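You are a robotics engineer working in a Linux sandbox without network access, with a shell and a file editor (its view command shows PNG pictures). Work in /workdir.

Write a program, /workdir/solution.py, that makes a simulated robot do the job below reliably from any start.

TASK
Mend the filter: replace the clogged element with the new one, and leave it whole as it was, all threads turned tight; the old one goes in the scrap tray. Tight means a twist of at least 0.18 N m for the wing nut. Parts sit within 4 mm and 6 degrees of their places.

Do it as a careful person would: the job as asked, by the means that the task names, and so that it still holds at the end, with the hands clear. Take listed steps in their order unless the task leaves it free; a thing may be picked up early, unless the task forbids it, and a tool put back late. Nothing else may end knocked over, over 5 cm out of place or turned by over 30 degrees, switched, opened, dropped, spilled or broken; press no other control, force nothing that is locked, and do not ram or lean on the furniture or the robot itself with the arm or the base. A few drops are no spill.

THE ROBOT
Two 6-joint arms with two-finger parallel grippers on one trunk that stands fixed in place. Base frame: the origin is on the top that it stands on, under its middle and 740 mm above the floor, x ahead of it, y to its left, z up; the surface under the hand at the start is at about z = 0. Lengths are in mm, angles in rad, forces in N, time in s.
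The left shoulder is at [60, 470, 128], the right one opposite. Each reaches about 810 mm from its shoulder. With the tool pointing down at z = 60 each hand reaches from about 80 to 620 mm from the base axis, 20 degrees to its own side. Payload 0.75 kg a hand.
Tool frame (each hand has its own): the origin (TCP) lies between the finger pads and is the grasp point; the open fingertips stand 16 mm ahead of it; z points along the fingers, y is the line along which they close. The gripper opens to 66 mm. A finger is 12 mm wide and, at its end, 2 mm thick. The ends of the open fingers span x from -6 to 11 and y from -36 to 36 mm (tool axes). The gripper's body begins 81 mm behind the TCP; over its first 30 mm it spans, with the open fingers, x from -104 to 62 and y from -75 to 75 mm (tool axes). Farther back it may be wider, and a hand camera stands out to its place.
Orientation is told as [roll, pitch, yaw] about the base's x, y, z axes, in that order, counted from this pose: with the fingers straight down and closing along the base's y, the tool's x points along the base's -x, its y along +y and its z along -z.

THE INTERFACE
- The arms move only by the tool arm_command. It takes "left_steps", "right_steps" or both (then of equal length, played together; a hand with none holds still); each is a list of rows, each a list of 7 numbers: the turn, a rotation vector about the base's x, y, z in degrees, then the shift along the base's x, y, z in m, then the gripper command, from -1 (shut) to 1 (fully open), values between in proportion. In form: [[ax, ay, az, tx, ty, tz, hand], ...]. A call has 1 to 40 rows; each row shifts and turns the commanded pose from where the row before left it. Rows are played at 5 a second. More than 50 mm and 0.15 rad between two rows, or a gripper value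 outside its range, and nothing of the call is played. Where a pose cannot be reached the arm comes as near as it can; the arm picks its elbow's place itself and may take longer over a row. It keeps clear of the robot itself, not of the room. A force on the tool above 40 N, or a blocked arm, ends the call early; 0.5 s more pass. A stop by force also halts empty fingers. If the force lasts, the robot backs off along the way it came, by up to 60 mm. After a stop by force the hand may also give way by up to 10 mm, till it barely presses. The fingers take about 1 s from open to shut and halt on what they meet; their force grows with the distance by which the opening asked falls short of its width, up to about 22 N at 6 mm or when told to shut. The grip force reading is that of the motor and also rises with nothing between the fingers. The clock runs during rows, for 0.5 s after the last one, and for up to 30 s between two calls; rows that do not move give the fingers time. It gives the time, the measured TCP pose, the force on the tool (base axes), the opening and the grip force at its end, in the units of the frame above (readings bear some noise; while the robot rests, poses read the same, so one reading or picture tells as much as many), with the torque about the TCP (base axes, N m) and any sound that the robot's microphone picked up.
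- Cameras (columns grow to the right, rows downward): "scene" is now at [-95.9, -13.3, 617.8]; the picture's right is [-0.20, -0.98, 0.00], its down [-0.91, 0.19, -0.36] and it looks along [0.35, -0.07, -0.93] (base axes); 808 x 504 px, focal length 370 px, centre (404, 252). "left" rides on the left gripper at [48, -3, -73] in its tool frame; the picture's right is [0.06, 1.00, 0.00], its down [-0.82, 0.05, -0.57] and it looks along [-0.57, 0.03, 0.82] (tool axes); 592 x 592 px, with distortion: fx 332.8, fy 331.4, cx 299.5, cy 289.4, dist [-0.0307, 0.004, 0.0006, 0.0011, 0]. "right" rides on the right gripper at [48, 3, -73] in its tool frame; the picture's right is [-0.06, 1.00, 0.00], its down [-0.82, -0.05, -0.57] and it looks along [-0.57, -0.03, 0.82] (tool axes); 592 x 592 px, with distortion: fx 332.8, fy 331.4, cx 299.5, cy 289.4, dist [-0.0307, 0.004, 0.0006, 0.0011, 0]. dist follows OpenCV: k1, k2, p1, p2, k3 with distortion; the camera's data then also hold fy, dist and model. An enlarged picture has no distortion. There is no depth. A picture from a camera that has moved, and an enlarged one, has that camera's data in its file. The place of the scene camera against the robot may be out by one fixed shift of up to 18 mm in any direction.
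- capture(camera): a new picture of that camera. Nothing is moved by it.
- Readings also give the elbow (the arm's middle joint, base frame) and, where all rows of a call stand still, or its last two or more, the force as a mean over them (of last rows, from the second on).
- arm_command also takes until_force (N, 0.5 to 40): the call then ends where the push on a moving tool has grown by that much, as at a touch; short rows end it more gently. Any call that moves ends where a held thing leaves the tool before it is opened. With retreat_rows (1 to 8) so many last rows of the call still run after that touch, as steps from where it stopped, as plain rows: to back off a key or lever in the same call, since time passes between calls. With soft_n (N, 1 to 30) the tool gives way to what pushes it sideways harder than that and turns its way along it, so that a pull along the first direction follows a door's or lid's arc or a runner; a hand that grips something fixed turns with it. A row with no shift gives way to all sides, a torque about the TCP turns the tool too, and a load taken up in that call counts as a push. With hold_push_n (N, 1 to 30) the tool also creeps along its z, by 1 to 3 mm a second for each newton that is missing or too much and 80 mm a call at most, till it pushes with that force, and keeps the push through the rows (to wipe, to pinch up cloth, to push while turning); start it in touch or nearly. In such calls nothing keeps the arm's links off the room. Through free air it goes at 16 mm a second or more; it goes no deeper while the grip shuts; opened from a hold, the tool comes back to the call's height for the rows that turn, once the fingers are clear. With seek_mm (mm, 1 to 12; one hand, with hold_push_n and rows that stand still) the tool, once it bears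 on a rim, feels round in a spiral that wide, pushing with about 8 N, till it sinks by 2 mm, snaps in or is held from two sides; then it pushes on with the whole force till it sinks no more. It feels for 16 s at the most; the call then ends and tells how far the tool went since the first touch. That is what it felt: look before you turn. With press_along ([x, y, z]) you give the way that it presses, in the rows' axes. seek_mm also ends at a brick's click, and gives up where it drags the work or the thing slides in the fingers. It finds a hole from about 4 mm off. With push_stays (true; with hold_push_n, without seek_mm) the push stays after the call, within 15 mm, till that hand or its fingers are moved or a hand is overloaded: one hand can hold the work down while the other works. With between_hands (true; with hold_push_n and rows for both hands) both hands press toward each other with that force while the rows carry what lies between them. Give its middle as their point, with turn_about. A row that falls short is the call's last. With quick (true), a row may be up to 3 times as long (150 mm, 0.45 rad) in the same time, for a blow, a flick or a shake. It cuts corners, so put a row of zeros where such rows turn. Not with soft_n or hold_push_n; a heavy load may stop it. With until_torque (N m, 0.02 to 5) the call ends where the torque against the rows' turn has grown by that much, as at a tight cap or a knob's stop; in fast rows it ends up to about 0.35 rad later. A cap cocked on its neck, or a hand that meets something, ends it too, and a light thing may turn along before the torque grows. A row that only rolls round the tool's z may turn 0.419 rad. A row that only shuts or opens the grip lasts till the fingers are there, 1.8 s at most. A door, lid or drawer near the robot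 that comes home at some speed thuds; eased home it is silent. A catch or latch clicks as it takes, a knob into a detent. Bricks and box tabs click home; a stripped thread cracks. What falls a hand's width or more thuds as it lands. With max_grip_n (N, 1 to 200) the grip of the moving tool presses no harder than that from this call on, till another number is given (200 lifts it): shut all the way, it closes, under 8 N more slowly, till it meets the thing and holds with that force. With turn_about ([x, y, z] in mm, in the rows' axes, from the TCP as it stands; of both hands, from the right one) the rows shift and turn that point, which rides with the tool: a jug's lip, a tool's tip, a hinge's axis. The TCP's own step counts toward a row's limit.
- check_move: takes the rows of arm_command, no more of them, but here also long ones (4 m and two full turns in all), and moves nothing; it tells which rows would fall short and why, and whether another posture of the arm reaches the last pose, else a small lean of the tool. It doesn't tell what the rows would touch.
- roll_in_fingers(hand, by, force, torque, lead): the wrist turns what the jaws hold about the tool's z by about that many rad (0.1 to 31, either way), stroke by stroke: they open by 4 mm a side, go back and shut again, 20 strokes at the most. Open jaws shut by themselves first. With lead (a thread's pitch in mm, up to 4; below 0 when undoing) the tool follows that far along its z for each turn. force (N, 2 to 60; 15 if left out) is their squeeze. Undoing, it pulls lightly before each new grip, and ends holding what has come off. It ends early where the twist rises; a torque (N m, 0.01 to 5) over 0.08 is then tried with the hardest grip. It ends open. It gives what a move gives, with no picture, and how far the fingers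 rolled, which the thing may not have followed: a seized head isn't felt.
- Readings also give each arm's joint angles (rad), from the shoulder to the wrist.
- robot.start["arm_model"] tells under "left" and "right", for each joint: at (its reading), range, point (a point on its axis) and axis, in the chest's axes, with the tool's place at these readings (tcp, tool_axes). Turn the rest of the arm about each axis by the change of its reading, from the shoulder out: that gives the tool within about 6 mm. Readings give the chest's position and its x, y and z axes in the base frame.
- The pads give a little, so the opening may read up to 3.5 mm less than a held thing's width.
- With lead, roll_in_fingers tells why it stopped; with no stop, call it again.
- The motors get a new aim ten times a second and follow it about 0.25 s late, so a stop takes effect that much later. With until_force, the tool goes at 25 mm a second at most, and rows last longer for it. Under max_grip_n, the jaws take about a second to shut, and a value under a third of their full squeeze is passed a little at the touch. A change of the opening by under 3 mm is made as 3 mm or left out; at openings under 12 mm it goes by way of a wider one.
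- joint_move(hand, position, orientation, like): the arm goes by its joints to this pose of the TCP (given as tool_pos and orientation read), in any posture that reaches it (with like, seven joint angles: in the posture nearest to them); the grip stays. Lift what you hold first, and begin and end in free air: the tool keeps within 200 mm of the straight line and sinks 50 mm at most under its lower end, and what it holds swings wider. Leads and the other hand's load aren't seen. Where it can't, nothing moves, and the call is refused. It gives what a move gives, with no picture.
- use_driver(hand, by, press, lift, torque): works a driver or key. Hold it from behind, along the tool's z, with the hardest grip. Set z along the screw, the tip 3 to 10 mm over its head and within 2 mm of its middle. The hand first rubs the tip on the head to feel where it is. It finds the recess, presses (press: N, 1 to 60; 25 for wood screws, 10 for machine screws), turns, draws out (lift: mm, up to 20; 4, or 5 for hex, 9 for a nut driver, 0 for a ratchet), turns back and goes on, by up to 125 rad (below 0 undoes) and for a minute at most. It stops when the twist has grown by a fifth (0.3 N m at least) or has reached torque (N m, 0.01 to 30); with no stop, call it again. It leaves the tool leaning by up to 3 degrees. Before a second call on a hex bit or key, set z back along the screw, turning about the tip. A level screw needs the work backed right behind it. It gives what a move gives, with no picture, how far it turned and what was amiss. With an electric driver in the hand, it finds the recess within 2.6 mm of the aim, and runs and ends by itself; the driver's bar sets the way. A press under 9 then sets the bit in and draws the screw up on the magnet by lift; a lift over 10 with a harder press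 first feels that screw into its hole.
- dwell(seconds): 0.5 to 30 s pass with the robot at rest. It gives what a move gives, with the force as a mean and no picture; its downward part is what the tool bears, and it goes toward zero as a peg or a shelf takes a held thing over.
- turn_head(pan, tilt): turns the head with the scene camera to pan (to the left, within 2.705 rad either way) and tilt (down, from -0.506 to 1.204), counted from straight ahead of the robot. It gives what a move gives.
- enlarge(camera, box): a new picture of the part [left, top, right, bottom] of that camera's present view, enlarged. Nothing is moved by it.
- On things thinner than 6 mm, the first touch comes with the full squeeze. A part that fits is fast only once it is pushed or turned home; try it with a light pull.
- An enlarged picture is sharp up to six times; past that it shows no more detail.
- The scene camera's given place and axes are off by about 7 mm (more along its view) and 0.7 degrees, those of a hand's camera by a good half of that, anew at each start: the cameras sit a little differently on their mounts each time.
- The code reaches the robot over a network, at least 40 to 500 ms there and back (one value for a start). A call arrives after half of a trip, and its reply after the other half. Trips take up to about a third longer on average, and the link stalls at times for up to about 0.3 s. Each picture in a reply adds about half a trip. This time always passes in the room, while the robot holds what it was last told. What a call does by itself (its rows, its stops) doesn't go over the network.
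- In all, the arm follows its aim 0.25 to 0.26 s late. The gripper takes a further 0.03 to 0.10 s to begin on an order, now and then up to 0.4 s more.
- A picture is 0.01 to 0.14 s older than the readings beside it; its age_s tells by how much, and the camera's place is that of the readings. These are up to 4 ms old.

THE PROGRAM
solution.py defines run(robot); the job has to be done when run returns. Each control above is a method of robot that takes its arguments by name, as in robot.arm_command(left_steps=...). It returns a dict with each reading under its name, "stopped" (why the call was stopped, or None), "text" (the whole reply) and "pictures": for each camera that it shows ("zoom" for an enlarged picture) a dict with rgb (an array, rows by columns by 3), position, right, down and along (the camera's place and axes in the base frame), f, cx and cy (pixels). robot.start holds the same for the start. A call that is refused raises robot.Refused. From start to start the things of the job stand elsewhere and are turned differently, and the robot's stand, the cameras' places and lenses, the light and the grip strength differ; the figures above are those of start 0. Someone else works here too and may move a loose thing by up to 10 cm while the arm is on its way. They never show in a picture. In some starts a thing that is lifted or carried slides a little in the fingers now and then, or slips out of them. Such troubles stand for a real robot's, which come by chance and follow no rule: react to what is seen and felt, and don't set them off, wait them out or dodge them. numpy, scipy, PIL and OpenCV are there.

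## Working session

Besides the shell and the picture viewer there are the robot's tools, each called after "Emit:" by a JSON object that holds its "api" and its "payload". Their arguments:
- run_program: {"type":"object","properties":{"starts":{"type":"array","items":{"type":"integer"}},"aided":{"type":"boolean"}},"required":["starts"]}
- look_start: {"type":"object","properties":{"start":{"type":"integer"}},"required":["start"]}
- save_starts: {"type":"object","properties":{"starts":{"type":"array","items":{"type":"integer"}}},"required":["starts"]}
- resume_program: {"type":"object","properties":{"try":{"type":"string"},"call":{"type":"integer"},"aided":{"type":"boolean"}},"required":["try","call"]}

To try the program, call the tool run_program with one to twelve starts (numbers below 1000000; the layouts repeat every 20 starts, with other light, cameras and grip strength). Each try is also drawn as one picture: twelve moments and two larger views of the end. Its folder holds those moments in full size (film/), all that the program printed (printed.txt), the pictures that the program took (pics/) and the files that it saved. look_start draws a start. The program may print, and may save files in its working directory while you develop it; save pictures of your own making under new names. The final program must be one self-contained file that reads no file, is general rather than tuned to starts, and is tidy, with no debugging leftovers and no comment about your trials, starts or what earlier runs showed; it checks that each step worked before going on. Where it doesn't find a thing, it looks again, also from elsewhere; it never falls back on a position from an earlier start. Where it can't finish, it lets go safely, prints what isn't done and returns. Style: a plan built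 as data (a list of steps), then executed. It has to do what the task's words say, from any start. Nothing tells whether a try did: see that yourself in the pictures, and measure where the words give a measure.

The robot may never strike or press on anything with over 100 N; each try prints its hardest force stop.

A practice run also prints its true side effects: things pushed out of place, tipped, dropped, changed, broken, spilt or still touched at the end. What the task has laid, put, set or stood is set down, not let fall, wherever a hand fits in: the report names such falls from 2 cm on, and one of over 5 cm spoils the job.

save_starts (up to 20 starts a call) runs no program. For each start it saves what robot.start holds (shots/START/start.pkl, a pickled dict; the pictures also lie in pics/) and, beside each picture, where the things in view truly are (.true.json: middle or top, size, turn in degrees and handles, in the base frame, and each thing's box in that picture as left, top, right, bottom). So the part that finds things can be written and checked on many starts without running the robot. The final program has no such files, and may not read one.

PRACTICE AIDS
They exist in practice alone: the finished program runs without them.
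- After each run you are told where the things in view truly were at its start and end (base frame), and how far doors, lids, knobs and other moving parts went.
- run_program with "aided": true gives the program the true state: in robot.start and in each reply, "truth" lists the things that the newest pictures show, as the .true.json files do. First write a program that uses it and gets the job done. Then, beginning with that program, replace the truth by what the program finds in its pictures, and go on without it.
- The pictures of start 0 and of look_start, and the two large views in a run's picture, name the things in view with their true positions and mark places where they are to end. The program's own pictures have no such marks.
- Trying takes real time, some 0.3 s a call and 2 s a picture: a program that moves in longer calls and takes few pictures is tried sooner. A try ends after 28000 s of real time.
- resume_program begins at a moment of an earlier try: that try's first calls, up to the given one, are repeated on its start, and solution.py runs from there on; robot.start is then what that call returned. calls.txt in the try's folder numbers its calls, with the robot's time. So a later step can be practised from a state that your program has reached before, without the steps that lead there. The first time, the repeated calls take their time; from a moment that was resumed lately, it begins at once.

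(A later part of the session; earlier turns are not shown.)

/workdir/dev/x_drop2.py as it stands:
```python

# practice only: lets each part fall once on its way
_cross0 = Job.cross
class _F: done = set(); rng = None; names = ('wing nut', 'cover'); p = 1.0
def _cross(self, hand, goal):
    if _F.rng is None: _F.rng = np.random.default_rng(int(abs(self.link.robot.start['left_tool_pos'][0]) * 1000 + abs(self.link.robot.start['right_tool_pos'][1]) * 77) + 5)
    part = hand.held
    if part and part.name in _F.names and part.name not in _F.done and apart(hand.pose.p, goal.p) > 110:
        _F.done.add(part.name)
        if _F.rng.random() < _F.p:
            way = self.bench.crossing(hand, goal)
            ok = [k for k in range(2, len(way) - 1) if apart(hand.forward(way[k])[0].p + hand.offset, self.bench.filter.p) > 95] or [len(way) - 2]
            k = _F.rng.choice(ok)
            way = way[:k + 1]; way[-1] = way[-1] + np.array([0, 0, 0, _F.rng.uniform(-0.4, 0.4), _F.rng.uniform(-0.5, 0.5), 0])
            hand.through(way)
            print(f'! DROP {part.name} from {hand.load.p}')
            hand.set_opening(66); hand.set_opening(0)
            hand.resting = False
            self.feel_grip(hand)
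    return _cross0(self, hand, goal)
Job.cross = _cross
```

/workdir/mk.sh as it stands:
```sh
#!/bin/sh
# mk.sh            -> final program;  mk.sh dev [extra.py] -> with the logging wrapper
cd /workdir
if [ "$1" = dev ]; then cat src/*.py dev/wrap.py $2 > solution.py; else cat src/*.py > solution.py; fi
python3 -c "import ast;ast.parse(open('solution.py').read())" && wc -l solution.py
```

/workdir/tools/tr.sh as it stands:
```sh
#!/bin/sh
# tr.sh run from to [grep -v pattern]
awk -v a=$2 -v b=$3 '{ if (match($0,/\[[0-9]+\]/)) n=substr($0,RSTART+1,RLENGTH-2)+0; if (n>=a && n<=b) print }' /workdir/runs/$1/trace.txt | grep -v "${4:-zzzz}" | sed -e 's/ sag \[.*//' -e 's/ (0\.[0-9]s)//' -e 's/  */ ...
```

```bash
cd /workdir && W=230 sh tools/tr.sh 031_start113 420 515 "search_table\|search_stud"
```

```text
 [420] 681s pin share 0.96 moved [-0.4 0.2 -1.1] at [298.2 -81.4 -1.1] tilt [-0.1 0. ] yaw -0 
 [420] 681s see_load cover share 0.67 moved [-0. 0. 0.] at [ 1.4 0.2 71.2] tilt [-0.5 0.1] yaw 90 TRUE[420] [304.0, -101.0] z[118.0, 187.0] yaw-127.0 tilt1
 [420] 681s see_load cover share 0.67 moved [0.5 0.2 0.1] at [ 1.4 0.2 71.2] tilt [-0.5 0.1] yaw 90 TRUE[420] [304.0, -101.0] z[118.0, 187.0] yaw-127.0 tilt1
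 [423] 685s settle miss [-0.4 -0.1 0.5] r at [298.7 -81.3 185.7] yaw 44 J6 0.13 o 33.3 F [ 3.5 5.5 -0.8] M [0.07, 0.04, -0.08] load [297.8 -81.7 114.5] [ 0.2 -0. ] off [-3.6 22.7 -1.7]
 [424] 685s pin share 0.96 moved [0.1 0.4 0. ] at [298.4 -81.1 0. ] tilt [ 0.1 -0.1] yaw -0 
 [424] 685s see_load cover share 0.66 moved [-0.1 0. -0.3] at [ 1.2 0.2 71. ] tilt [-0.2 0.1] yaw 89 TRUE[424] [300.0, -100.0] z[115.0, 183.0] yaw-127.0 tilt0
 [424] 685s see_load cover share 0.67 moved [ 0.5 0.3 -0.1] at [ 1.1 0.2 70.9] tilt [-0.1 0. ] yaw 89 TRUE[424] [300.0, -100.0] z[115.0, 183.0] yaw-127.0 tilt0
 [427] 690s settle miss [ 0.1 -0.2 0.5] r at [299.3 -81.4 185.5] yaw 44 J6 0.13 o 33.3 F [0.4 2.3 1.5] M [0.0, 0.06, -0.06] load [298.5 -81.8 114.5] [-0.1 -0.1] off [-3.8 22.5 -1.7]
 [428] 690s pin share 0.95 moved [-0. -0.3 -0. ] at [298.4 -81.9 -0. ] tilt [0. 0.1] yaw 0 
 [428] 690s see_load cover share 0.67 moved [ 0. -0. -0.1] at [ 1.2 0.2 70.9] tilt [-0.2 0.1] yaw 89 TRUE[428] [301.0, -100.0] z[115.0, 183.0] yaw-127.0 tilt0
 [428] 690s see_load cover share 0.67 moved [ 0.5 0.2 -0.2] at [ 1.2 0.1 70.9] tilt [-0.2 0.1] yaw 89 TRUE[428] [301.0, -100.0] z[115.0, 183.0] yaw-127.0 tilt0
 [436] 702s ease_to True miss [-0.2 -0.1 3.4] r at [299.1 -81.2 146.3] yaw 44 J6 0.13 o 33.3 F [1.4 4. 9.5] M [-0.16, 0.09, 0.01] load [298.5 -81.4 75.4] [-0.2 -0.2] off [-3.8 22.7 -1.7]
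 [437] 704s opening r at [299. -81.2 144.7] yaw 44 J6 0.13 o 66.0 F [-0.7 0.1 2. ] M [-0.02, -0.08, -0.05] load [298.2 -81.4 73.8] [-0.1 -0.2] off [-3.8 22.7 -1.7]
 [439] 706s pin share 0.97 moved [-0.1 -0.2 -0.4] at [298.7 -81.7 -0.4] tilt [-0.3 -0.1] yaw 0 
 [439] 706s sight cover share 0.74 moved [0.5 0.1 0.5] at [299. -81.7 76.5] tilt [-0.2 0.2] yaw -0 TRUE[439] [301.0, -100.0] z[76.0, 144.0] yaw-128.0 tilt0
put the wing nut on
=== STEP 9 at call 439, t=705.7
 route wing nut [ 392.1 -183.3 0. ] tilt 0 yaw 15 [298.4 -81.6 144. ] None
 route wing nut [ 392.1 -183.3 0. ] tilt 0 yaw 15 None None
! way_out wing nut [ 392.1 -183.3 12. ] ('right', array([ 399.7, -149.2, 25.1]), 14, -15) [-19.4 -72.4 0. ]
 [440] 712s cross miss [-2. -1.1 0.2] r at [ 379.1 -145.3 78.7] yaw -15 J6 1.14 o 66.0 F [1.5 1.6 1.7] M [-0.04, 0.07, 0.02] off [-3.2 23. -1.3]
 [441] 712s sight wing nut share 0.92 moved [-0.3 -2.4 -0.4] at [ 391.6 -186.3 -0.4] tilt [0.7 2.4] yaw 14 TRUE[441] [393.0, -203.0] z[0.0, 24.0] yaw-75.0 tilt0
 [442] 714s settle miss [-0.1 0.3 0.4] r at [ 399.9 -151.1 49.9] yaw -15 J6 1.11 o 66.0 F [-5.3 -5. 0.1] M [0.03, 0.08, -0.07] off [-3.2 23. -0.9]
 [443] 714s sight wing nut share 0.89 moved [ 0.1 0.8 -0.5] at [ 391.8 -185.2 -0.4] tilt [0.6 2.3] yaw 14 TRUE[443] [393.0, -203.0] z[0.0, 24.0] yaw-75.0 tilt0
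 [444] 717s opening r at [ 402.3 -149.9 50. ] yaw -15 J6 1.11 o 0.0 F [-2.6 -1.2 0.5] M [-0.1, 0.02, -0.03] off [-3.2 23. -0.5]
 [447] 721s ease_to True miss [-0.4 2.3 -0.1] r at [ 399.8 -148.1 25. ] yaw -16 J6 1.14 o 0.0 F [0.3 1.2 1.9] M [0.0, 0.1, -0.06] off [-3.2 23. -0.5]
 [449] 724s settle miss [-0.3 -0.1 -0.7] r at [ 399.9 -150.5 24.4] yaw -16 J6 1.14 o 0.0 F [1.4 0. 3. ] M [-0.07, 0.08, -0.02] off [-3.2 23. -0.5]
 [451] 730s opening r at [ 382.7 -219.5 28. ] yaw -16 J6 1.07 o 0.0 F [ 4. 4.5 -1.3] M [-0.04, 0.05, -0.09] off [-3.2 23. -0.5]
 [453] 733s opening r at [ 375.8 -214.5 67.6] yaw -16 J6 1.05 o 66.0 F [ 0.6 -0.6 -3.4] M [0.06, -0.08, -0.04] off [-3.2 23. -0.5]
 [454] 739s cross miss [-4.5 -2.1 5.9] r at [ 202.3 -411.5 355.4] yaw 45 J6 -0.63 o 66.0 F [-1.1 1.4 -4.7] M [-0.03, -0.08, -0.08] off [-3.2 23. -0.5]
 route wing nut [ 383.1 -242.9 0. ] tilt 0 yaw 19 [298.4 -81.6 144. ] None
 route wing nut [ 383.1 -242.9 0. ] tilt 0 yaw 19 None None
! way_out wing nut [ 383.1 -242.9 12. ] ('right', array([ 381.7, -206.6, 25.1]), 14, 0) [ -0. -75. 0.]
 [459] 750s cross miss [-2.2 0.6 -1.6] r at [ 360.2 -206. 76.9] yaw -0 J6 0.78 o 66.0 F [1.1 1.7 2.2] M [-0.03, 0.07, 0.01] off [-3.2 23. -0.5]
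 [460] 750s sight wing nut share 0.96 moved [-1.1 -2.3 0. ] at [ 382. -245.7 0. ] tilt [0.2 2.4] yaw 18 TRUE[460] [384.0, -263.0] z[0.0, 24.0] yaw-70.0 tilt0
 [461] 752s settle miss [-0.3 1.3 -3.5] r at [ 381. -207.3 46. ] yaw -0 J6 0.75 o 66.0 F [-4.8 -3.5 -0.1] M [-0.07, 0.1, -0.09] off [-3.2 23. -0.5]
 [462] 752s sight wing nut share 0.90 moved [ 0.3 0.6 -0.6] at [ 382.4 -244.8 -0.6] tilt [0.1 2.5] yaw 18 TRUE[462] [384.0, -263.0] z[0.0, 24.0] yaw-70.0 tilt0
 [463] 755s opening r at [ 382.1 -207.2 46.4] yaw -1 J6 0.76 o 0.0 F [-4.4 -3.7 0.2] M [0.06, -0.02, 0.02] off [-3.2 23. 0.1]
 [466] 759s ease_to True miss [0.8 1.2 1.6] r at [ 382.5 -206.5 26.7] yaw -1 J6 0.79 o 0.0 F [0. 0.4 2.4] M [-0.03, 0.09, 0.01] off [-3.2 23. 0.1]
 [469] 763s settle miss [ 0.6 -0.4 0.4] r at [ 382.3 -208.1 25.5] yaw -1 J6 0.79 o 0.0 F [ 5. 3.9 -2.8] M [0.06, -0.04, 0.06] off [-3.2 23. 0.1]
 [471] 768s opening r at [ 382.5 -280.1 27. ] yaw -1 J6 0.61 o 0.0 F [ 4.4 4.6 -1.8] M [-0.04, 0.03, -0.06] off [-3.2 23. 0.1]
 [473] 772s opening r at [ 371.8 -275.4 65.4] yaw -1 J6 0.61 o 66.0 F [-0.3 0.6 -3.1] M [-0.02, -0.03, -0.04] off [-3.2 23. 0.1]
 [474] 776s cross miss [-3.5 2.6 -0.8] r at [ 203.3 -406.8 349.3] yaw 45 J6 -0.59 o 66.0 F [-0.7 0.2 -3.7] M [0.01, -0.03, -0.11] off [-3.2 23. 0.1]
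 route wing nut [ 403.7 -286.9 0. ] tilt 0 yaw 91 [298.4 -81.6 144. ] None
 route wing nut [ 403.7 -286.9 0. ] tilt 0 yaw 91 None None
! way_out wing nut [ 403.7 -286.9 12. ] ('right', array([ 376.8, -268.9, 23.9]), 14, -135) [ 53. -53. 0.]
 [479] 789s cross miss [ 0.1 3.7 -0.2] r at [ 377. -265.2 78.3] yaw -135 J6 2.68 o 66.0 F [1.6 0.1 3.4] M [-0.08, 0.05, -0.03] off [-3.2 23. 0.1]
 [480] 789s sight wing nut share 0.70 moved [-1.6 1.4 0.6] at [ 402.2 -285.6 0.6] tilt [-0.5 0. ] yaw 90 TRUE[480] [405.0, -307.0] z[0.0, 24.0] yaw0.0 tilt0
 [480] 789s sight wing nut share 0.71 moved [-1.6 1.4 0.6] at [ 402.2 -285.6 0.6] tilt [-0.4 0. ] yaw 90 TRUE[480] [405.0, -307.0] z[0.0, 24.0] yaw0.0 tilt0
 [480] 789s sight wing nut share 0.19 moved [-2.1 -4.1 -1.6] at [ 408. -280.9 7.5] tilt 91 yaw -122 TRUE[480] [405.0, -307.0] z[0.0, 24.0] yaw0.0 tilt0
 [480] 789s sight wing nut share 0.35 moved [ -1.2 -9.7 -24.9] at [ 403.6 -286.1 -11.4] tilt 118 yaw -96 TRUE[480] [405.0, -307.0] z[0.0, 24.0] yaw0.0 tilt0 (1.0s)
 [481] 792s settle miss [-0.1 0.7 -0.8] r at [ 375.4 -266.5 48.7] yaw -136 J6 2.68 o 66.0 F [0.4 1.3 2.6] M [-0.07, 0.04, -0.03] off [-3.2 23. -0.5]
 [482] 792s sight wing nut share 0.66 moved [-0.4 -0.2 0.2] at [ 401.9 -285.9 0.2] tilt [-1. 0.6] yaw 90 TRUE[482] [405.0, -307.0] z[0.0, 24.0] yaw0.0 tilt0
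 [483] 794s opening r at [ 375. -266.7 47.4] yaw -136 J6 2.67 o 0.0 F [0.9 1.5 2.1] M [-0.03, 0.08, -0.05] off [-3.2 23. -0.7]
 [486] 799s ease_to True miss [ 1.6 -0.1 -1. ] r at [ 376.5 -267.5 23. ] yaw -136 J6 2.66 o 0.0 F [0.1 0.4 2.4] M [-0.05, 0.06, -0.02] off [-3.2 23. -0.7]
 [489] 802s settle miss [-0.6 -0.4 -0.7] r at [ 374.3 -267.8 23.3] yaw -135 J6 2.65 o 0.0 F [1.4 0.8 3.8] M [-0.05, 0.1, -0.05] off [-3.2 23. -0.7]
 [491] 808s opening r at [ 428.6 -320.3 21.9] yaw -135 J6 2.41 o 0.0 F [-4.5 -0.5 1.7] M [-0.04, 0.04, -0.01] off [-3.2 23. -0.7]
 [493] 812s opening r at [ 421.8 -327.5 62. ] yaw -135 J6 2.42 o 66.0 F [-1.2 -0.3 -2.9] M [0.04, -0.08, 0.04] off [-3.2 23. -0.7]
 [494] 821s cross miss [-7.4 -0.4 1.2] r at [ 199.4 -409.8 350.5] yaw 46 J6 -0.62 o 66.0 F [ 0. -0.1 -4. ] M [0.04, -0.02, -0.03] off [-3.2 23. -0.7]
 route wing nut [ 439. -302.8 0. ] tilt 0 yaw 21 [298.4 -81.6 144. ] None
 route wing nut [ 439. -302.8 0. ] tilt 0 yaw 21 None ('right', -28, -69)
 [499] 831s cross miss [ 2.4 0.1 -2.9] r at [ 441.5 -302.7 75.6] yaw -70 J6 1.12 o 66.0 F [2.2 1.5 2.7] M [-0.06, 0.02, 0.01] off [-3.2 23. -0.7]
 [500] 831s sight wing nut share 0.87 moved [1.3 4.9 4.2] at [ 440.6 -297.3 4.2] tilt [-1.5 -3.3] yaw 22 TRUE[500] [440.0, -323.0] z[0.0, 24.0] yaw111.0 tilt0
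 [501] 833s settle miss [ 0.5 -0.1 -1.9] r at [ 440.7 -298.4 47.6] yaw -68 J6 1.08 o 66.0 F [1.6 0.9 2.6] M [-0.06, 0.07, -0.03] off [-3.2 23. -4.9]
 [502] 833s sight wing nut share 0.84 moved [-0.5 -0.4 -1.1] at [ 439.9 -298.2 -1.1] tilt [-1.2 -2.7] yaw 22 TRUE[502] [440.0, -323.0] z[0.0, 24.0] yaw111.0 tilt0
 [505] 838s ease_to True miss [-0.8 -0.6 0.1] r at [ 438.7 -299.6 22. ] yaw -68 J6 1.04 o 66.0 F [2. 0.4 2.5] M [-0.05, 0.1, -0.02] off [-3.2 23. -3.7]
 [506] 839s settle miss [-0.2 -0.1 -1. ] r at [ 439.3 -299.1 20.9] yaw -69 J6 1.05 o 66.0 F [-4.3 -1.2 0.2] M [0.05, 0.06, 0.08] off [-3.2 23. -3.7]
 [507] 839s sight wing nut share 0.82 moved [-0.9 -0.5 -0.3] at [ 438.9 -299. -0.2] tilt [-1.2 -3. ] yaw 22 TRUE[507] [440.0, -323.0] z[0.0, 24.0] yaw111.0 tilt0
 [508] 841s settle miss [ 0.7 -0.6 0.1] r at [ 439.2 -300.5 21.9] yaw -68 J6 1.04 o 66.0 F [ 6.7 1.5 -1.8] M [0.03, 0.08, -0.02] off [-3.2 23. -3.5]
 [510] 844s opening r at [ 440.1 -300.3 22.2] yaw -68 J6 1.04 o 16.5 F [3.2 1.2 1. ] M [-0.06, 0.08, 0.05] off [-3.2 23. -3.5]
 [512] 846s see_load wing nut share 0.90 moved [-0.2 -0.1 0.3] at [-9.9 -0. 20.4] tilt [26.9 -0.4] yaw -89 TRUE[512] [440.0, -323.0] z[30.0, 54.0] yaw110.0 tilt0
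 landing {'onward': True} (array([140., -60., 0.]), -28, 75)
 [513] STOP row 18 (right hand): the held thing left the tool; the commanded pose is now the measured one | ['heard: thud'] [177.8, -267.4, 138.5] [-0.3, -1.2, 0.4] [0.02, 0.04, 0.03]
 the wing nut has slipped out of the fingers
 [514] 853s opening r at [ 174.7 -244.3 134.9] yaw 19 J6 0.43 o 11.9 F [ 0.1 -0.4 0.8] M [-0.03, 0.07, 0.06] off [-3.2 23. -3.5]
```

```bash
cd /workdir && sed -e "s/names = ('wing nut', 'cover')/names = ('wing nut',)/" dev/x_drop2.py > dev/x_drop3.py && sh mk.sh dev dev/x_drop3.py
```

```text
1960 solution.py
```

Emit:
{"api": "run_program", "payload": {"starts": [110,118,97,116,113,102,76,78,63,111,96,99], "aided": true}}

```text
start 110: the program ran to its end; ended at 925 s after 547 calls; force stops 0; side effects: none; picture: runs/032_start110/film.png
truly, at the start (base frame, mm): new element middle [274.0, -215.0, 33.0], turned 24.0 degrees; filter cover middle [250.0, -50.0, 110.0], turned -90.0 degrees; wing nut middle [250.0, -50.0, 156.0], turned -90.0 degrees; scrap tray top [250.0, 220.0, 4.0], turned -90.0 degrees; diesel filter leaflet middle [464.0, 16.0, 133.0], turned -86.0 degrees; spray can middle [560.0, 510.0, 100.0], turned -90.0 degrees; scrap tray middle [250.0, 220.0, 15.0], turned -90.0 degrees
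truly, at the end (base frame, mm): filter cover middle [251.0, -50.0, 110.0], turned -89.0 degrees; wing nut middle [250.0, -50.0, 156.0], turned -132.0 degrees; clogged element middle [257.0, 217.0, 37.0], turned -75.0 degrees; scrap tray top [250.0, 220.0, 4.0], turned -90.0 degrees; scrap tray middle [250.0, 220.0, 15.0], turned -90.0 degrees; spray can middle [560.0, 510.0, 100.0], turned -90.0 degrees
[145] ! DROP wing nut from [ 79.6  -9.5 166.9]
[147]   the wing nut has slipped out of the fingers
[542] ! twist_home True M 0.57 friction 0.11
[547] Done: the filter is mended.
[547] END calls 547 sim 925.2 real 755 cpu 33

start 118: the program ran to its end; ended at 1022 s after 632 calls; force stops 0; side effects: none; picture: runs/032_start118/film.png
truly, at the start (base frame, mm): new element middle [271.0, -183.0, 33.0], turned 34.0 degrees; filter cover middle [250.0, -50.0, 110.0], turned -90.0 degrees; wing nut middle [250.0, -50.0, 156.0], turned -90.0 degrees; scrap tray top [250.0, 220.0, 4.0], turned -90.0 degrees; diesel filter leaflet middle [479.0, -20.0, 133.0], turned -91.0 degrees; scrap tray middle [250.0, 220.0, 15.0], turned -90.0 degrees
truly, at the end (base frame, mm): new element middle [252.0, -50.0, 73.0], turned 75.0 degrees; filter cover middle [250.0, -50.0, 110.0], turned -93.0 degrees; wing nut middle [250.0, -50.0, 156.0], turned -175.0 degrees; clogged element middle [252.0, 218.0, 37.0], turned -76.0 degrees; scrap tray top [250.0, 220.0, 4.0], turned -90.0 degrees; scrap tray middle [250.0, 220.0, 15.0], turned -90.0 degrees; spray can middle [560.0, 510.0, 100.0], turned -90.0 degrees
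[148] ! DROP wing nut from [ 86.8  -3.6 157.8]
[150]   the wing nut has slipped out of the fingers
[216]   the clogged element has slipped out of the fingers
[251]   the new element is not where it was
[627] ! twist_home True M 0.52 friction 0.11
[632] Done: the filter is mended.
[632] END calls 632 sim 1022.1 real 828 cpu 39

start 97: the program ran to its end; ended at 893 s after 579 calls; force stops 0; side effects: none; picture: runs/032_start97/film.png
truly, at the start (base frame, mm): new element middle [122.0, -128.0, 33.0], turned -46.0 degrees; filter cover middle [200.0, 0.0, 110.0], turned -90.0 degrees; wing nut middle [200.0, 0.0, 156.0], turned -90.0 degrees; scrap tray top [200.0, 270.0, 4.0], turned -90.0 degrees; scrap tray middle [200.0, 270.0, 15.0], turned -90.0 degrees; fuel filter box middle [520.0, -455.0, 45.0], turned -93.0 degrees; fuel filter box middle [510.0, -550.0, 45.0], turned -85.0 degrees; diesel filter leaflet middle [416.0, -118.0, 133.0], turned -90.0 degrees
truly, at the end (base frame, mm): filter cover middle [200.0, 0.0, 110.0], turned -90.0 degrees; wing nut middle [200.0, 0.0, 156.0], turned -107.0 degrees; clogged element middle [201.0, 269.0, 37.0], turned -61.0 degrees; scrap tray top [200.0, 270.0, 4.0], turned -90.0 degrees; scrap tray middle [200.0, 270.0, 15.0], turned -90.0 degrees; spray can middle [510.0, 560.0, 100.0], turned -90.0 degrees; fuel filter box middle [520.0, -455.0, 45.0], turned -93.0 degrees; fuel filter box middle [510.0, -550.0, 45.0], turned -85.0 degrees
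[152] ! DROP wing nut from [102.7 -33.5 201.1]
[154]   the wing nut has slipped out of the fingers
[574] ! twist_home True M 0.53 friction 0.12
[579] Done: the filter is mended.
[579] END calls 579 sim 893.2 real 734 cpu 32

start 116: the program ran to its end; ended at 920 s after 588 calls; force stops 0; side effects: none; picture: runs/032_start116/film.png
truly, at the start (base frame, mm): new element middle [190.0, -188.0, 33.0], turned -71.0 degrees; filter cover middle [350.0, -50.0, 110.0], turned -90.0 degrees; wing nut middle [350.0, -50.0, 156.0], turned -90.0 degrees; scrap tray top [350.0, 220.0, 4.0], turned -90.0 degrees; scrap tray middle [350.0, 220.0, 15.0], turned -90.0 degrees; diesel filter leaflet middle [563.0, -16.0, 133.0], turned -89.0 degrees
truly, at the end (base frame, mm): new element middle [349.0, -49.0, 73.0], turned -88.0 degrees; filter cover middle [350.0, -50.0, 110.0], turned -122.0 degrees; wing nut middle [350.0, -50.0, 156.0], turned -134.0 degrees; clogged element middle [355.0, 218.0, 37.0], turned -73.0 degrees; scrap tray top [350.0, 220.0, 4.0], turned -90.0 degrees; scrap tray middle [350.0, 220.0, 15.0], turned -90.0 degrees
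[167] ! DROP wing nut from [245.2 -59.1 180.6]
[169]   the wing nut has slipped out of the fingers
[583] ! twist_home True M 0.55 friction 0.10
[588] Done: the filter is mended.
[588] END calls 588 sim 919.4 real 765 cpu 34

start 113: the program ran to its end; ended at 1373 s after 1006 calls; force stops 0; side effects: none; picture: runs/032_start113/film.png
truly, at the start (base frame, mm): new element middle [160.0, -169.0, 33.0], turned -84.0 degrees; filter cover middle [300.0, -100.0, 110.0], turned -90.0 degrees; wing nut middle [300.0, -100.0, 156.0], turned -90.0 degrees; scrap tray top [300.0, 170.0, 4.0], turned -90.0 degrees; diesel filter leaflet middle [524.0, -84.0, 133.0], turned -101.0 degrees; spray can middle [610.0, 460.0, 100.0], turned -90.0 degrees; scrap tray middle [300.0, 170.0, 15.0], turned -90.0 degrees
truly, at the end (base frame, mm): filter cover middle [300.0, -100.0, 110.0], turned -90.0 degrees; wing nut middle [379.0, -96.0, 9.0], turned -64.0 degrees; clogged element middle [302.0, 165.0, 37.0], turned -42.0 degrees; scrap tray top [300.0, 170.0, 4.0], turned -90.0 degrees
[139] ! DROP wing nut from [ 308.4 -225.    98.2]
[141]   the wing nut has slipped out of the fingers
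[267]   the clogged element has slipped out of the fingers
[442] ! way_out wing nut [380.3 -80.1   9.2] None None
[442]   the wing nut is out of reach
[483] ! way_out wing nut [376.7 -77.8   9.2] None None
[483]   the wing nut is out of reach
[525] ! way_out wing nut [376.4 -77.5   9.2] None None
[525]   the wing nut is out of reach
[567] ! way_out wing nut [376.3 -77.3   9.2] None None
[567]   the wing nut is out of reach
[609] ! way_out wing nut [375.9 -77.6   9.2] None None
[609]   the wing nut is out of reach
[651] ! way_out wing nut [376.2 -77.7   9.2] None None
[651]   the wing nut is out of reach
[693] ! way_out wing nut [376.6 -77.7   9.2] None None
[693]   the wing nut is out of reach
[735] ! way_out wing nut [375.5 -78.3   9.2] None None
[735]   the wing nut is out of reach
[777] ! way_out wing nut [375.5 -77.5   9.2] None None
[777]   the wing nut is out of reach
[819] ! way_out wing nut [375.5 -78.2   9.2] None None
[819]   the wing nut is out of reach
[861] ! way_out wing nut [376.3 -77.9   9.2] None None
[861]   the wing nut is out of reach
[912] ! way_out wing nut [377.1 -74.1   9.2] None None
[912]   the wing nut is out of reach
[963] ! way_out wing nut [376.3 -74.6   9.2] None None
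[963]   the wing nut is out of reach
[1005] ! way_out wing nut [376.9 -76.9   9.2] None None
[1005]   the wing nut is out of reach
[1005] Not done: put the wing nut on; tighten the wing nut; take the hands clear
[1006] END calls 1006 sim 1372.5 real 1295 cpu 254

start 102: the program ran to its end; ended at 849 s after 592 calls; force stops 0; side effects: none; picture: runs/032_start102/film.png
truly, at the start (base frame, mm): new element middle [194.0, -181.0, 33.0], turned -36.0 degrees; filter cover middle [250.0, 100.0, 110.0], turned -90.0 degrees; wing nut middle [250.0, 100.0, 156.0], turned -90.0 degrees; scrap tray top [250.0, 370.0, 4.0], turned -90.0 degrees; scrap tray middle [250.0, 370.0, 15.0], turned -90.0 degrees; fuel filter box middle [560.0, -450.0, 45.0], turned -85.0 degrees; diesel filter leaflet middle [452.0, 42.0, 133.0], turned -80.0 degrees; fuel filter box middle [570.0, -355.0, 45.0], turned -93.0 degrees
truly, at the end (base frame, mm): filter cover middle [251.0, 100.0, 110.0], turned -90.0 degrees; wing nut middle [250.0, 100.0, 156.0], turned -72.0 degrees; clogged element middle [251.0, 371.0, 37.0], turned -60.0 degrees; scrap tray top [250.0, 371.0, 4.0], turned -90.0 degrees; scrap tray middle [250.0, 371.0, 15.0], turned -90.0 degrees
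[139] ! DROP wing nut from [103.1 146.3 181.4]
[141]   the wing nut has slipped out of the fingers
[226]   the new element is not where it was
[587] ! twist_home True M 0.51 friction 0.11
[592] Done: the filter is mended.
[592] END calls 592 sim 848.8 real 735 cpu 34

start 76: the program ran to its end; ended at 949 s after 676 calls; force stops 0; side effects: none; picture: runs/032_start76/film.png
truly, at the start (base frame, mm): new element middle [190.0, -188.0, 33.0], turned -71.0 degrees; filter cover middle [350.0, -50.0, 110.0], turned -90.0 degrees; wing nut middle [350.0, -50.0, 156.0], turned -90.0 degrees; scrap tray top [350.0, 220.0, 4.0], turned -90.0 degrees; scrap tray middle [350.0, 220.0, 15.0], turned -90.0 degrees; diesel filter leaflet middle [563.0, -16.0, 133.0], turned -89.0 degrees
truly, at the end (base frame, mm): new element middle [351.0, -49.0, 73.0], turned -101.0 degrees; filter cover middle [350.0, -49.0, 110.0], turned -90.0 degrees; wing nut middle [350.0, -50.0, 156.0], turned 47.0 degrees; clogged element middle [354.0, 218.0, 37.0], turned -66.0 degrees; scrap tray top [350.0, 220.0, 4.0], turned -90.0 degrees; scrap tray middle [350.0, 220.0, 15.0], turned -90.0 degrees
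[145] ! DROP wing nut from [ 242.2 -224.7  115.1]
[147]   the wing nut has slipped out of the fingers
[330]   the new element lies otherwise than thought
[467]   the wing nut is not where it was
[489]   the wing nut has slipped out of the fingers
[671] ! twist_home True M 0.52 friction 0.09
[676] Done: the filter is mended.
[676] END calls 676 sim 949.3 real 851 cpu 73

start 78: the program ran to its end; ended at 821 s after 543 calls; force stops 0; side effects: none; picture: runs/032_start78/film.png
truly, at the start (base frame, mm): new element middle [271.0, -183.0, 33.0], turned 34.0 degrees; filter cover middle [250.0, -50.0, 110.0], turned -90.0 degrees; wing nut middle [250.0, -50.0, 156.0], turned -90.0 degrees; scrap tray top [250.0, 220.0, 4.0], turned -90.0 degrees; diesel filter leaflet middle [479.0, -20.0, 133.0], turned -91.0 degrees; scrap tray middle [250.0, 220.0, 15.0], turned -90.0 degrees
truly, at the end (base frame, mm): new element middle [251.0, -51.0, 73.0], turned -27.0 degrees; filter cover middle [251.0, -50.0, 110.0], turned -90.0 degrees; wing nut middle [250.0, -50.0, 156.0], turned -118.0 degrees; clogged element middle [252.0, 215.0, 37.0], turned -60.0 degrees; scrap tray top [250.0, 220.0, 4.0], turned -90.0 degrees; scrap tray middle [250.0, 220.0, 15.0], turned -90.0 degrees; spray can middle [560.0, 510.0, 100.0], turned -90.0 degrees
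[172] ! DROP wing nut from [ 126.9 -199.   176. ]
[174]   the wing nut has slipped out of the fingers
[538] ! twist_home True M 0.51 friction 0.11
[543] Done: the filter is mended.
[543] END calls 543 sim 820.8 real 693 cpu 32

start 63: the program ran to its end; ended at 2479 s after 1570 calls; force stops 0; side effects: df nut on the floor; picture: runs/032_start63/film.png
truly, at the start (base frame, mm): new element middle [151.0, -200.0, 33.0], turned -95.0 degrees; filter cover middle [150.0, 0.0, 110.0], turned -90.0 degrees; wing nut middle [150.0, 0.0, 156.0], turned -90.0 degrees; scrap tray top [150.0, 270.0, 4.0], turned -90.0 degrees; diesel filter leaflet middle [374.0, 65.0, 133.0], turned -80.0 degrees; scrap tray middle [150.0, 270.0, 15.0], turned -90.0 degrees
truly, at the end (base frame, mm): new element middle [151.0, -200.0, 33.0], turned -95.0 degrees; filter cover middle [150.0, 0.0, 110.0], turned -90.0 degrees; scrap tray top [150.0, 270.0, 4.0], turned -90.0 degrees; scrap tray middle [150.0, 270.0, 15.0], turned -90.0 degrees; spray can middle [460.0, 560.0, 100.0], turned -90.0 degrees; fuel filter box middle [470.0, -455.0, 45.0], turned -93.0 degrees; fuel filter box middle [460.0, -550.0, 45.0], turned -85.0 degrees
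[138] ! DROP wing nut from [ 50.2 200.1 181.8]
[140]   the wing nut has slipped out of the fingers
[251]   the wing nut is not to be seen
[363]   the wing nut is not to be seen
[473]   the wing nut is not to be seen
[584]   the wing nut is not to be seen
[693]   the wing nut is not to be seen
[802]   the wing nut is not to be seen
[909]   the wing nut is not to be seen
[1018]   the wing nut is not to be seen
[1130]   the wing nut is not to be seen
[1240]   the wing nut is not to be seen
[1351]   the wing nut is not to be seen
[1460]   the wing nut is not to be seen
[1568]   the wing nut is not to be seen
[1568] Not done: unscrew the wing nut; take the cover off; take the spring off; put the clogged element in the scrap tray; fit the new element; put the spring back; put the cover back; put the wing nut on; tighten the wing nut; take the hands clear
[1570] END calls 1570 sim 2478.9 real 2415 cpu 606

start 111: the program ran to its end; ended at 882 s after 540 calls; force stops 0; side effects: none; picture: runs/032_start111/film.png
truly, at the start (base frame, mm): new element middle [105.0, -238.0, 33.0], turned 90.0 degrees; filter cover middle [200.0, 0.0, 110.0], turned -90.0 degrees; wing nut middle [200.0, 0.0, 156.0], turned -90.0 degrees; scrap tray top [200.0, 270.0, 4.0], turned -90.0 degrees; diesel filter leaflet middle [454.0, -115.0, 133.0], turned -92.0 degrees; scrap tray middle [200.0, 270.0, 15.0], turned -90.0 degrees
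truly, at the end (base frame, mm): filter cover middle [200.0, 1.0, 110.0], turned -90.0 degrees; wing nut middle [200.0, 0.0, 156.0], turned 47.0 degrees; clogged element middle [199.0, 271.0, 37.0], turned -75.0 degrees; scrap tray top [200.0, 270.0, 4.0], turned -90.0 degrees; scrap tray middle [200.0, 270.0, 15.0], turned -90.0 degrees; spray can middle [510.0, 560.0, 100.0], turned -90.0 degrees; fuel filter box middle [520.0, -455.0, 45.0], turned -93.0 degrees
[149] ! DROP wing nut from [ 131.2 -223.7  116.5]
[151]   the wing nut has slipped out of the fingers
[535] ! twist_home True M 0.54 friction 0.11
[540] Done: the filter is mended.
[540] END calls 540 sim 881.7 real 714 cpu 30

start 96: the program ran to its end; ended at 746 s after 507 calls; force stops 0; side effects: none; picture: runs/032_start96/film.png
truly, at the start (base frame, mm): new element middle [190.0, -188.0, 33.0], turned -71.0 degrees; filter cover middle [350.0, -50.0, 110.0], turned -90.0 degrees; wing nut middle [350.0, -50.0, 156.0], turned -90.0 degrees; scrap tray top [350.0, 220.0, 4.0], turned -90.0 degrees; scrap tray middle [350.0, 220.0, 15.0], turned -90.0 degrees; diesel filter leaflet middle [563.0, -16.0, 133.0], turned -89.0 degrees
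truly, at the end (base frame, mm): new element middle [351.0, -50.0, 73.0], turned -71.0 degrees; filter cover middle [351.0, -50.0, 110.0], turned -90.0 degrees; wing nut middle [350.0, -50.0, 156.0], turned -132.0 degrees; clogged element middle [355.0, 219.0, 37.0], turned -73.0 degrees; scrap tray top [350.0, 220.0, 4.0], turned -90.0 degrees; scrap tray middle [350.0, 220.0, 15.0], turned -90.0 degrees
[142] ! DROP wing nut from [314.1 -34.8 161.4]
[144]   the wing nut has slipped out of the fingers
[280]   the spring is not where it was
[502] ! twist_home True M 0.53 friction 0.09
[507] Done: the filter is mended.
[507] END calls 507 sim 745.5 real 631 cpu 32

start 99: the program ran to its end; ended at 1240 s after 799 calls; force stops 0; side effects: none; picture: runs/032_start99/film.png
truly, at the start (base frame, mm): new element middle [154.0, -323.0, 33.0], turned -74.0 degrees; filter cover middle [200.0, 0.0, 110.0], turned -90.0 degrees; wing nut middle [200.0, 0.0, 156.0], turned -90.0 degrees; scrap tray top [200.0, 270.0, 4.0], turned -90.0 degrees; diesel filter leaflet middle [455.0, -123.0, 133.0], turned -90.0 degrees; scrap tray middle [200.0, 270.0, 15.0], turned -90.0 degrees; fuel filter box middle [520.0, -455.0, 45.0], turned -93.0 degrees
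truly, at the end (base frame, mm): filter cover middle [200.0, 0.0, 110.0], turned -90.0 degrees; wing nut middle [196.0, -179.0, 9.0], turned 121.0 degrees; clogged element middle [205.0, 270.0, 37.0], turned -80.0 degrees; scrap tray top [200.0, 270.0, 4.0], turned -90.0 degrees; scrap tray middle [200.0, 270.0, 15.0], turned -90.0 degrees; spray can middle [510.0, 560.0, 100.0], turned -90.0 degrees; fuel filter box middle [520.0, -455.0, 45.0], turned -93.0 degrees
[154] ! DROP wing nut from [  6.7  81.8 108.5]
[156]   the wing nut has slipped out of the fingers
[490]   the fingers do not get down beside the wing nut
[490] ! way_out wing nut [100.2  51.4  12. ] ('right', array([119.7,  32. ,  22. ]), 28, 135) [-53.  53.   0.]
[503]   the fingers do not get down beside the wing nut
[516]   the fingers do not get down beside the wing nut
[516] ! way_out wing nut [99.9 51.8 12. ] ('right', array([119.4,  32.3,  22. ]), 28, 135) [-53.  53.   0.]
[529]   the fingers do not get down beside the wing nut
[537]   the hand met something on its way
[537] ! way_out wing nut [102.3  45.   12. ] None None
[537]   the wing nut is out of reach
[650]   the fingers do not get down beside the wing nut
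[650] ! way_out wing nut [100.2  51.3  12. ] ('right', array([119.6,  31.8,  22. ]), 28, 135) [-53.  53.   0.]
[663]   the fingers do not get down beside the wing nut
[674]   the fingers do not get down beside the wing nut
[674] ! way_out wing nut [100.1  51.3  12. ] ('right', array([119.5,  31.9,  22. ]), 28, 135) [-53.  53.   0.]
[687]   the fingers do not get down beside the wing nut
[697]   the fingers do not get down beside the wing nut
[697] ! way_out wing nut [108.8  43.1  12. ] ('left', array([91.3, 25.3, 23.9]), 14, 150) [37.5 65.   0. ]
[707]   the fingers do not get down beside the wing nut
[711] ! way_out wing nut [106.3  53.2  12. ] ('right', array([92.8, 27.1, 23.9]), 14, 165) [19.4 72.4  0. ]
[776]   the fingers did not shut on the wing nut
[795]   the fingers did not shut on the wing nut
[795] Not done: put the wing nut on; tighten the wing nut; take the hands clear
[799] END calls 799 sim 1240.2 real 1010 cpu 133
```

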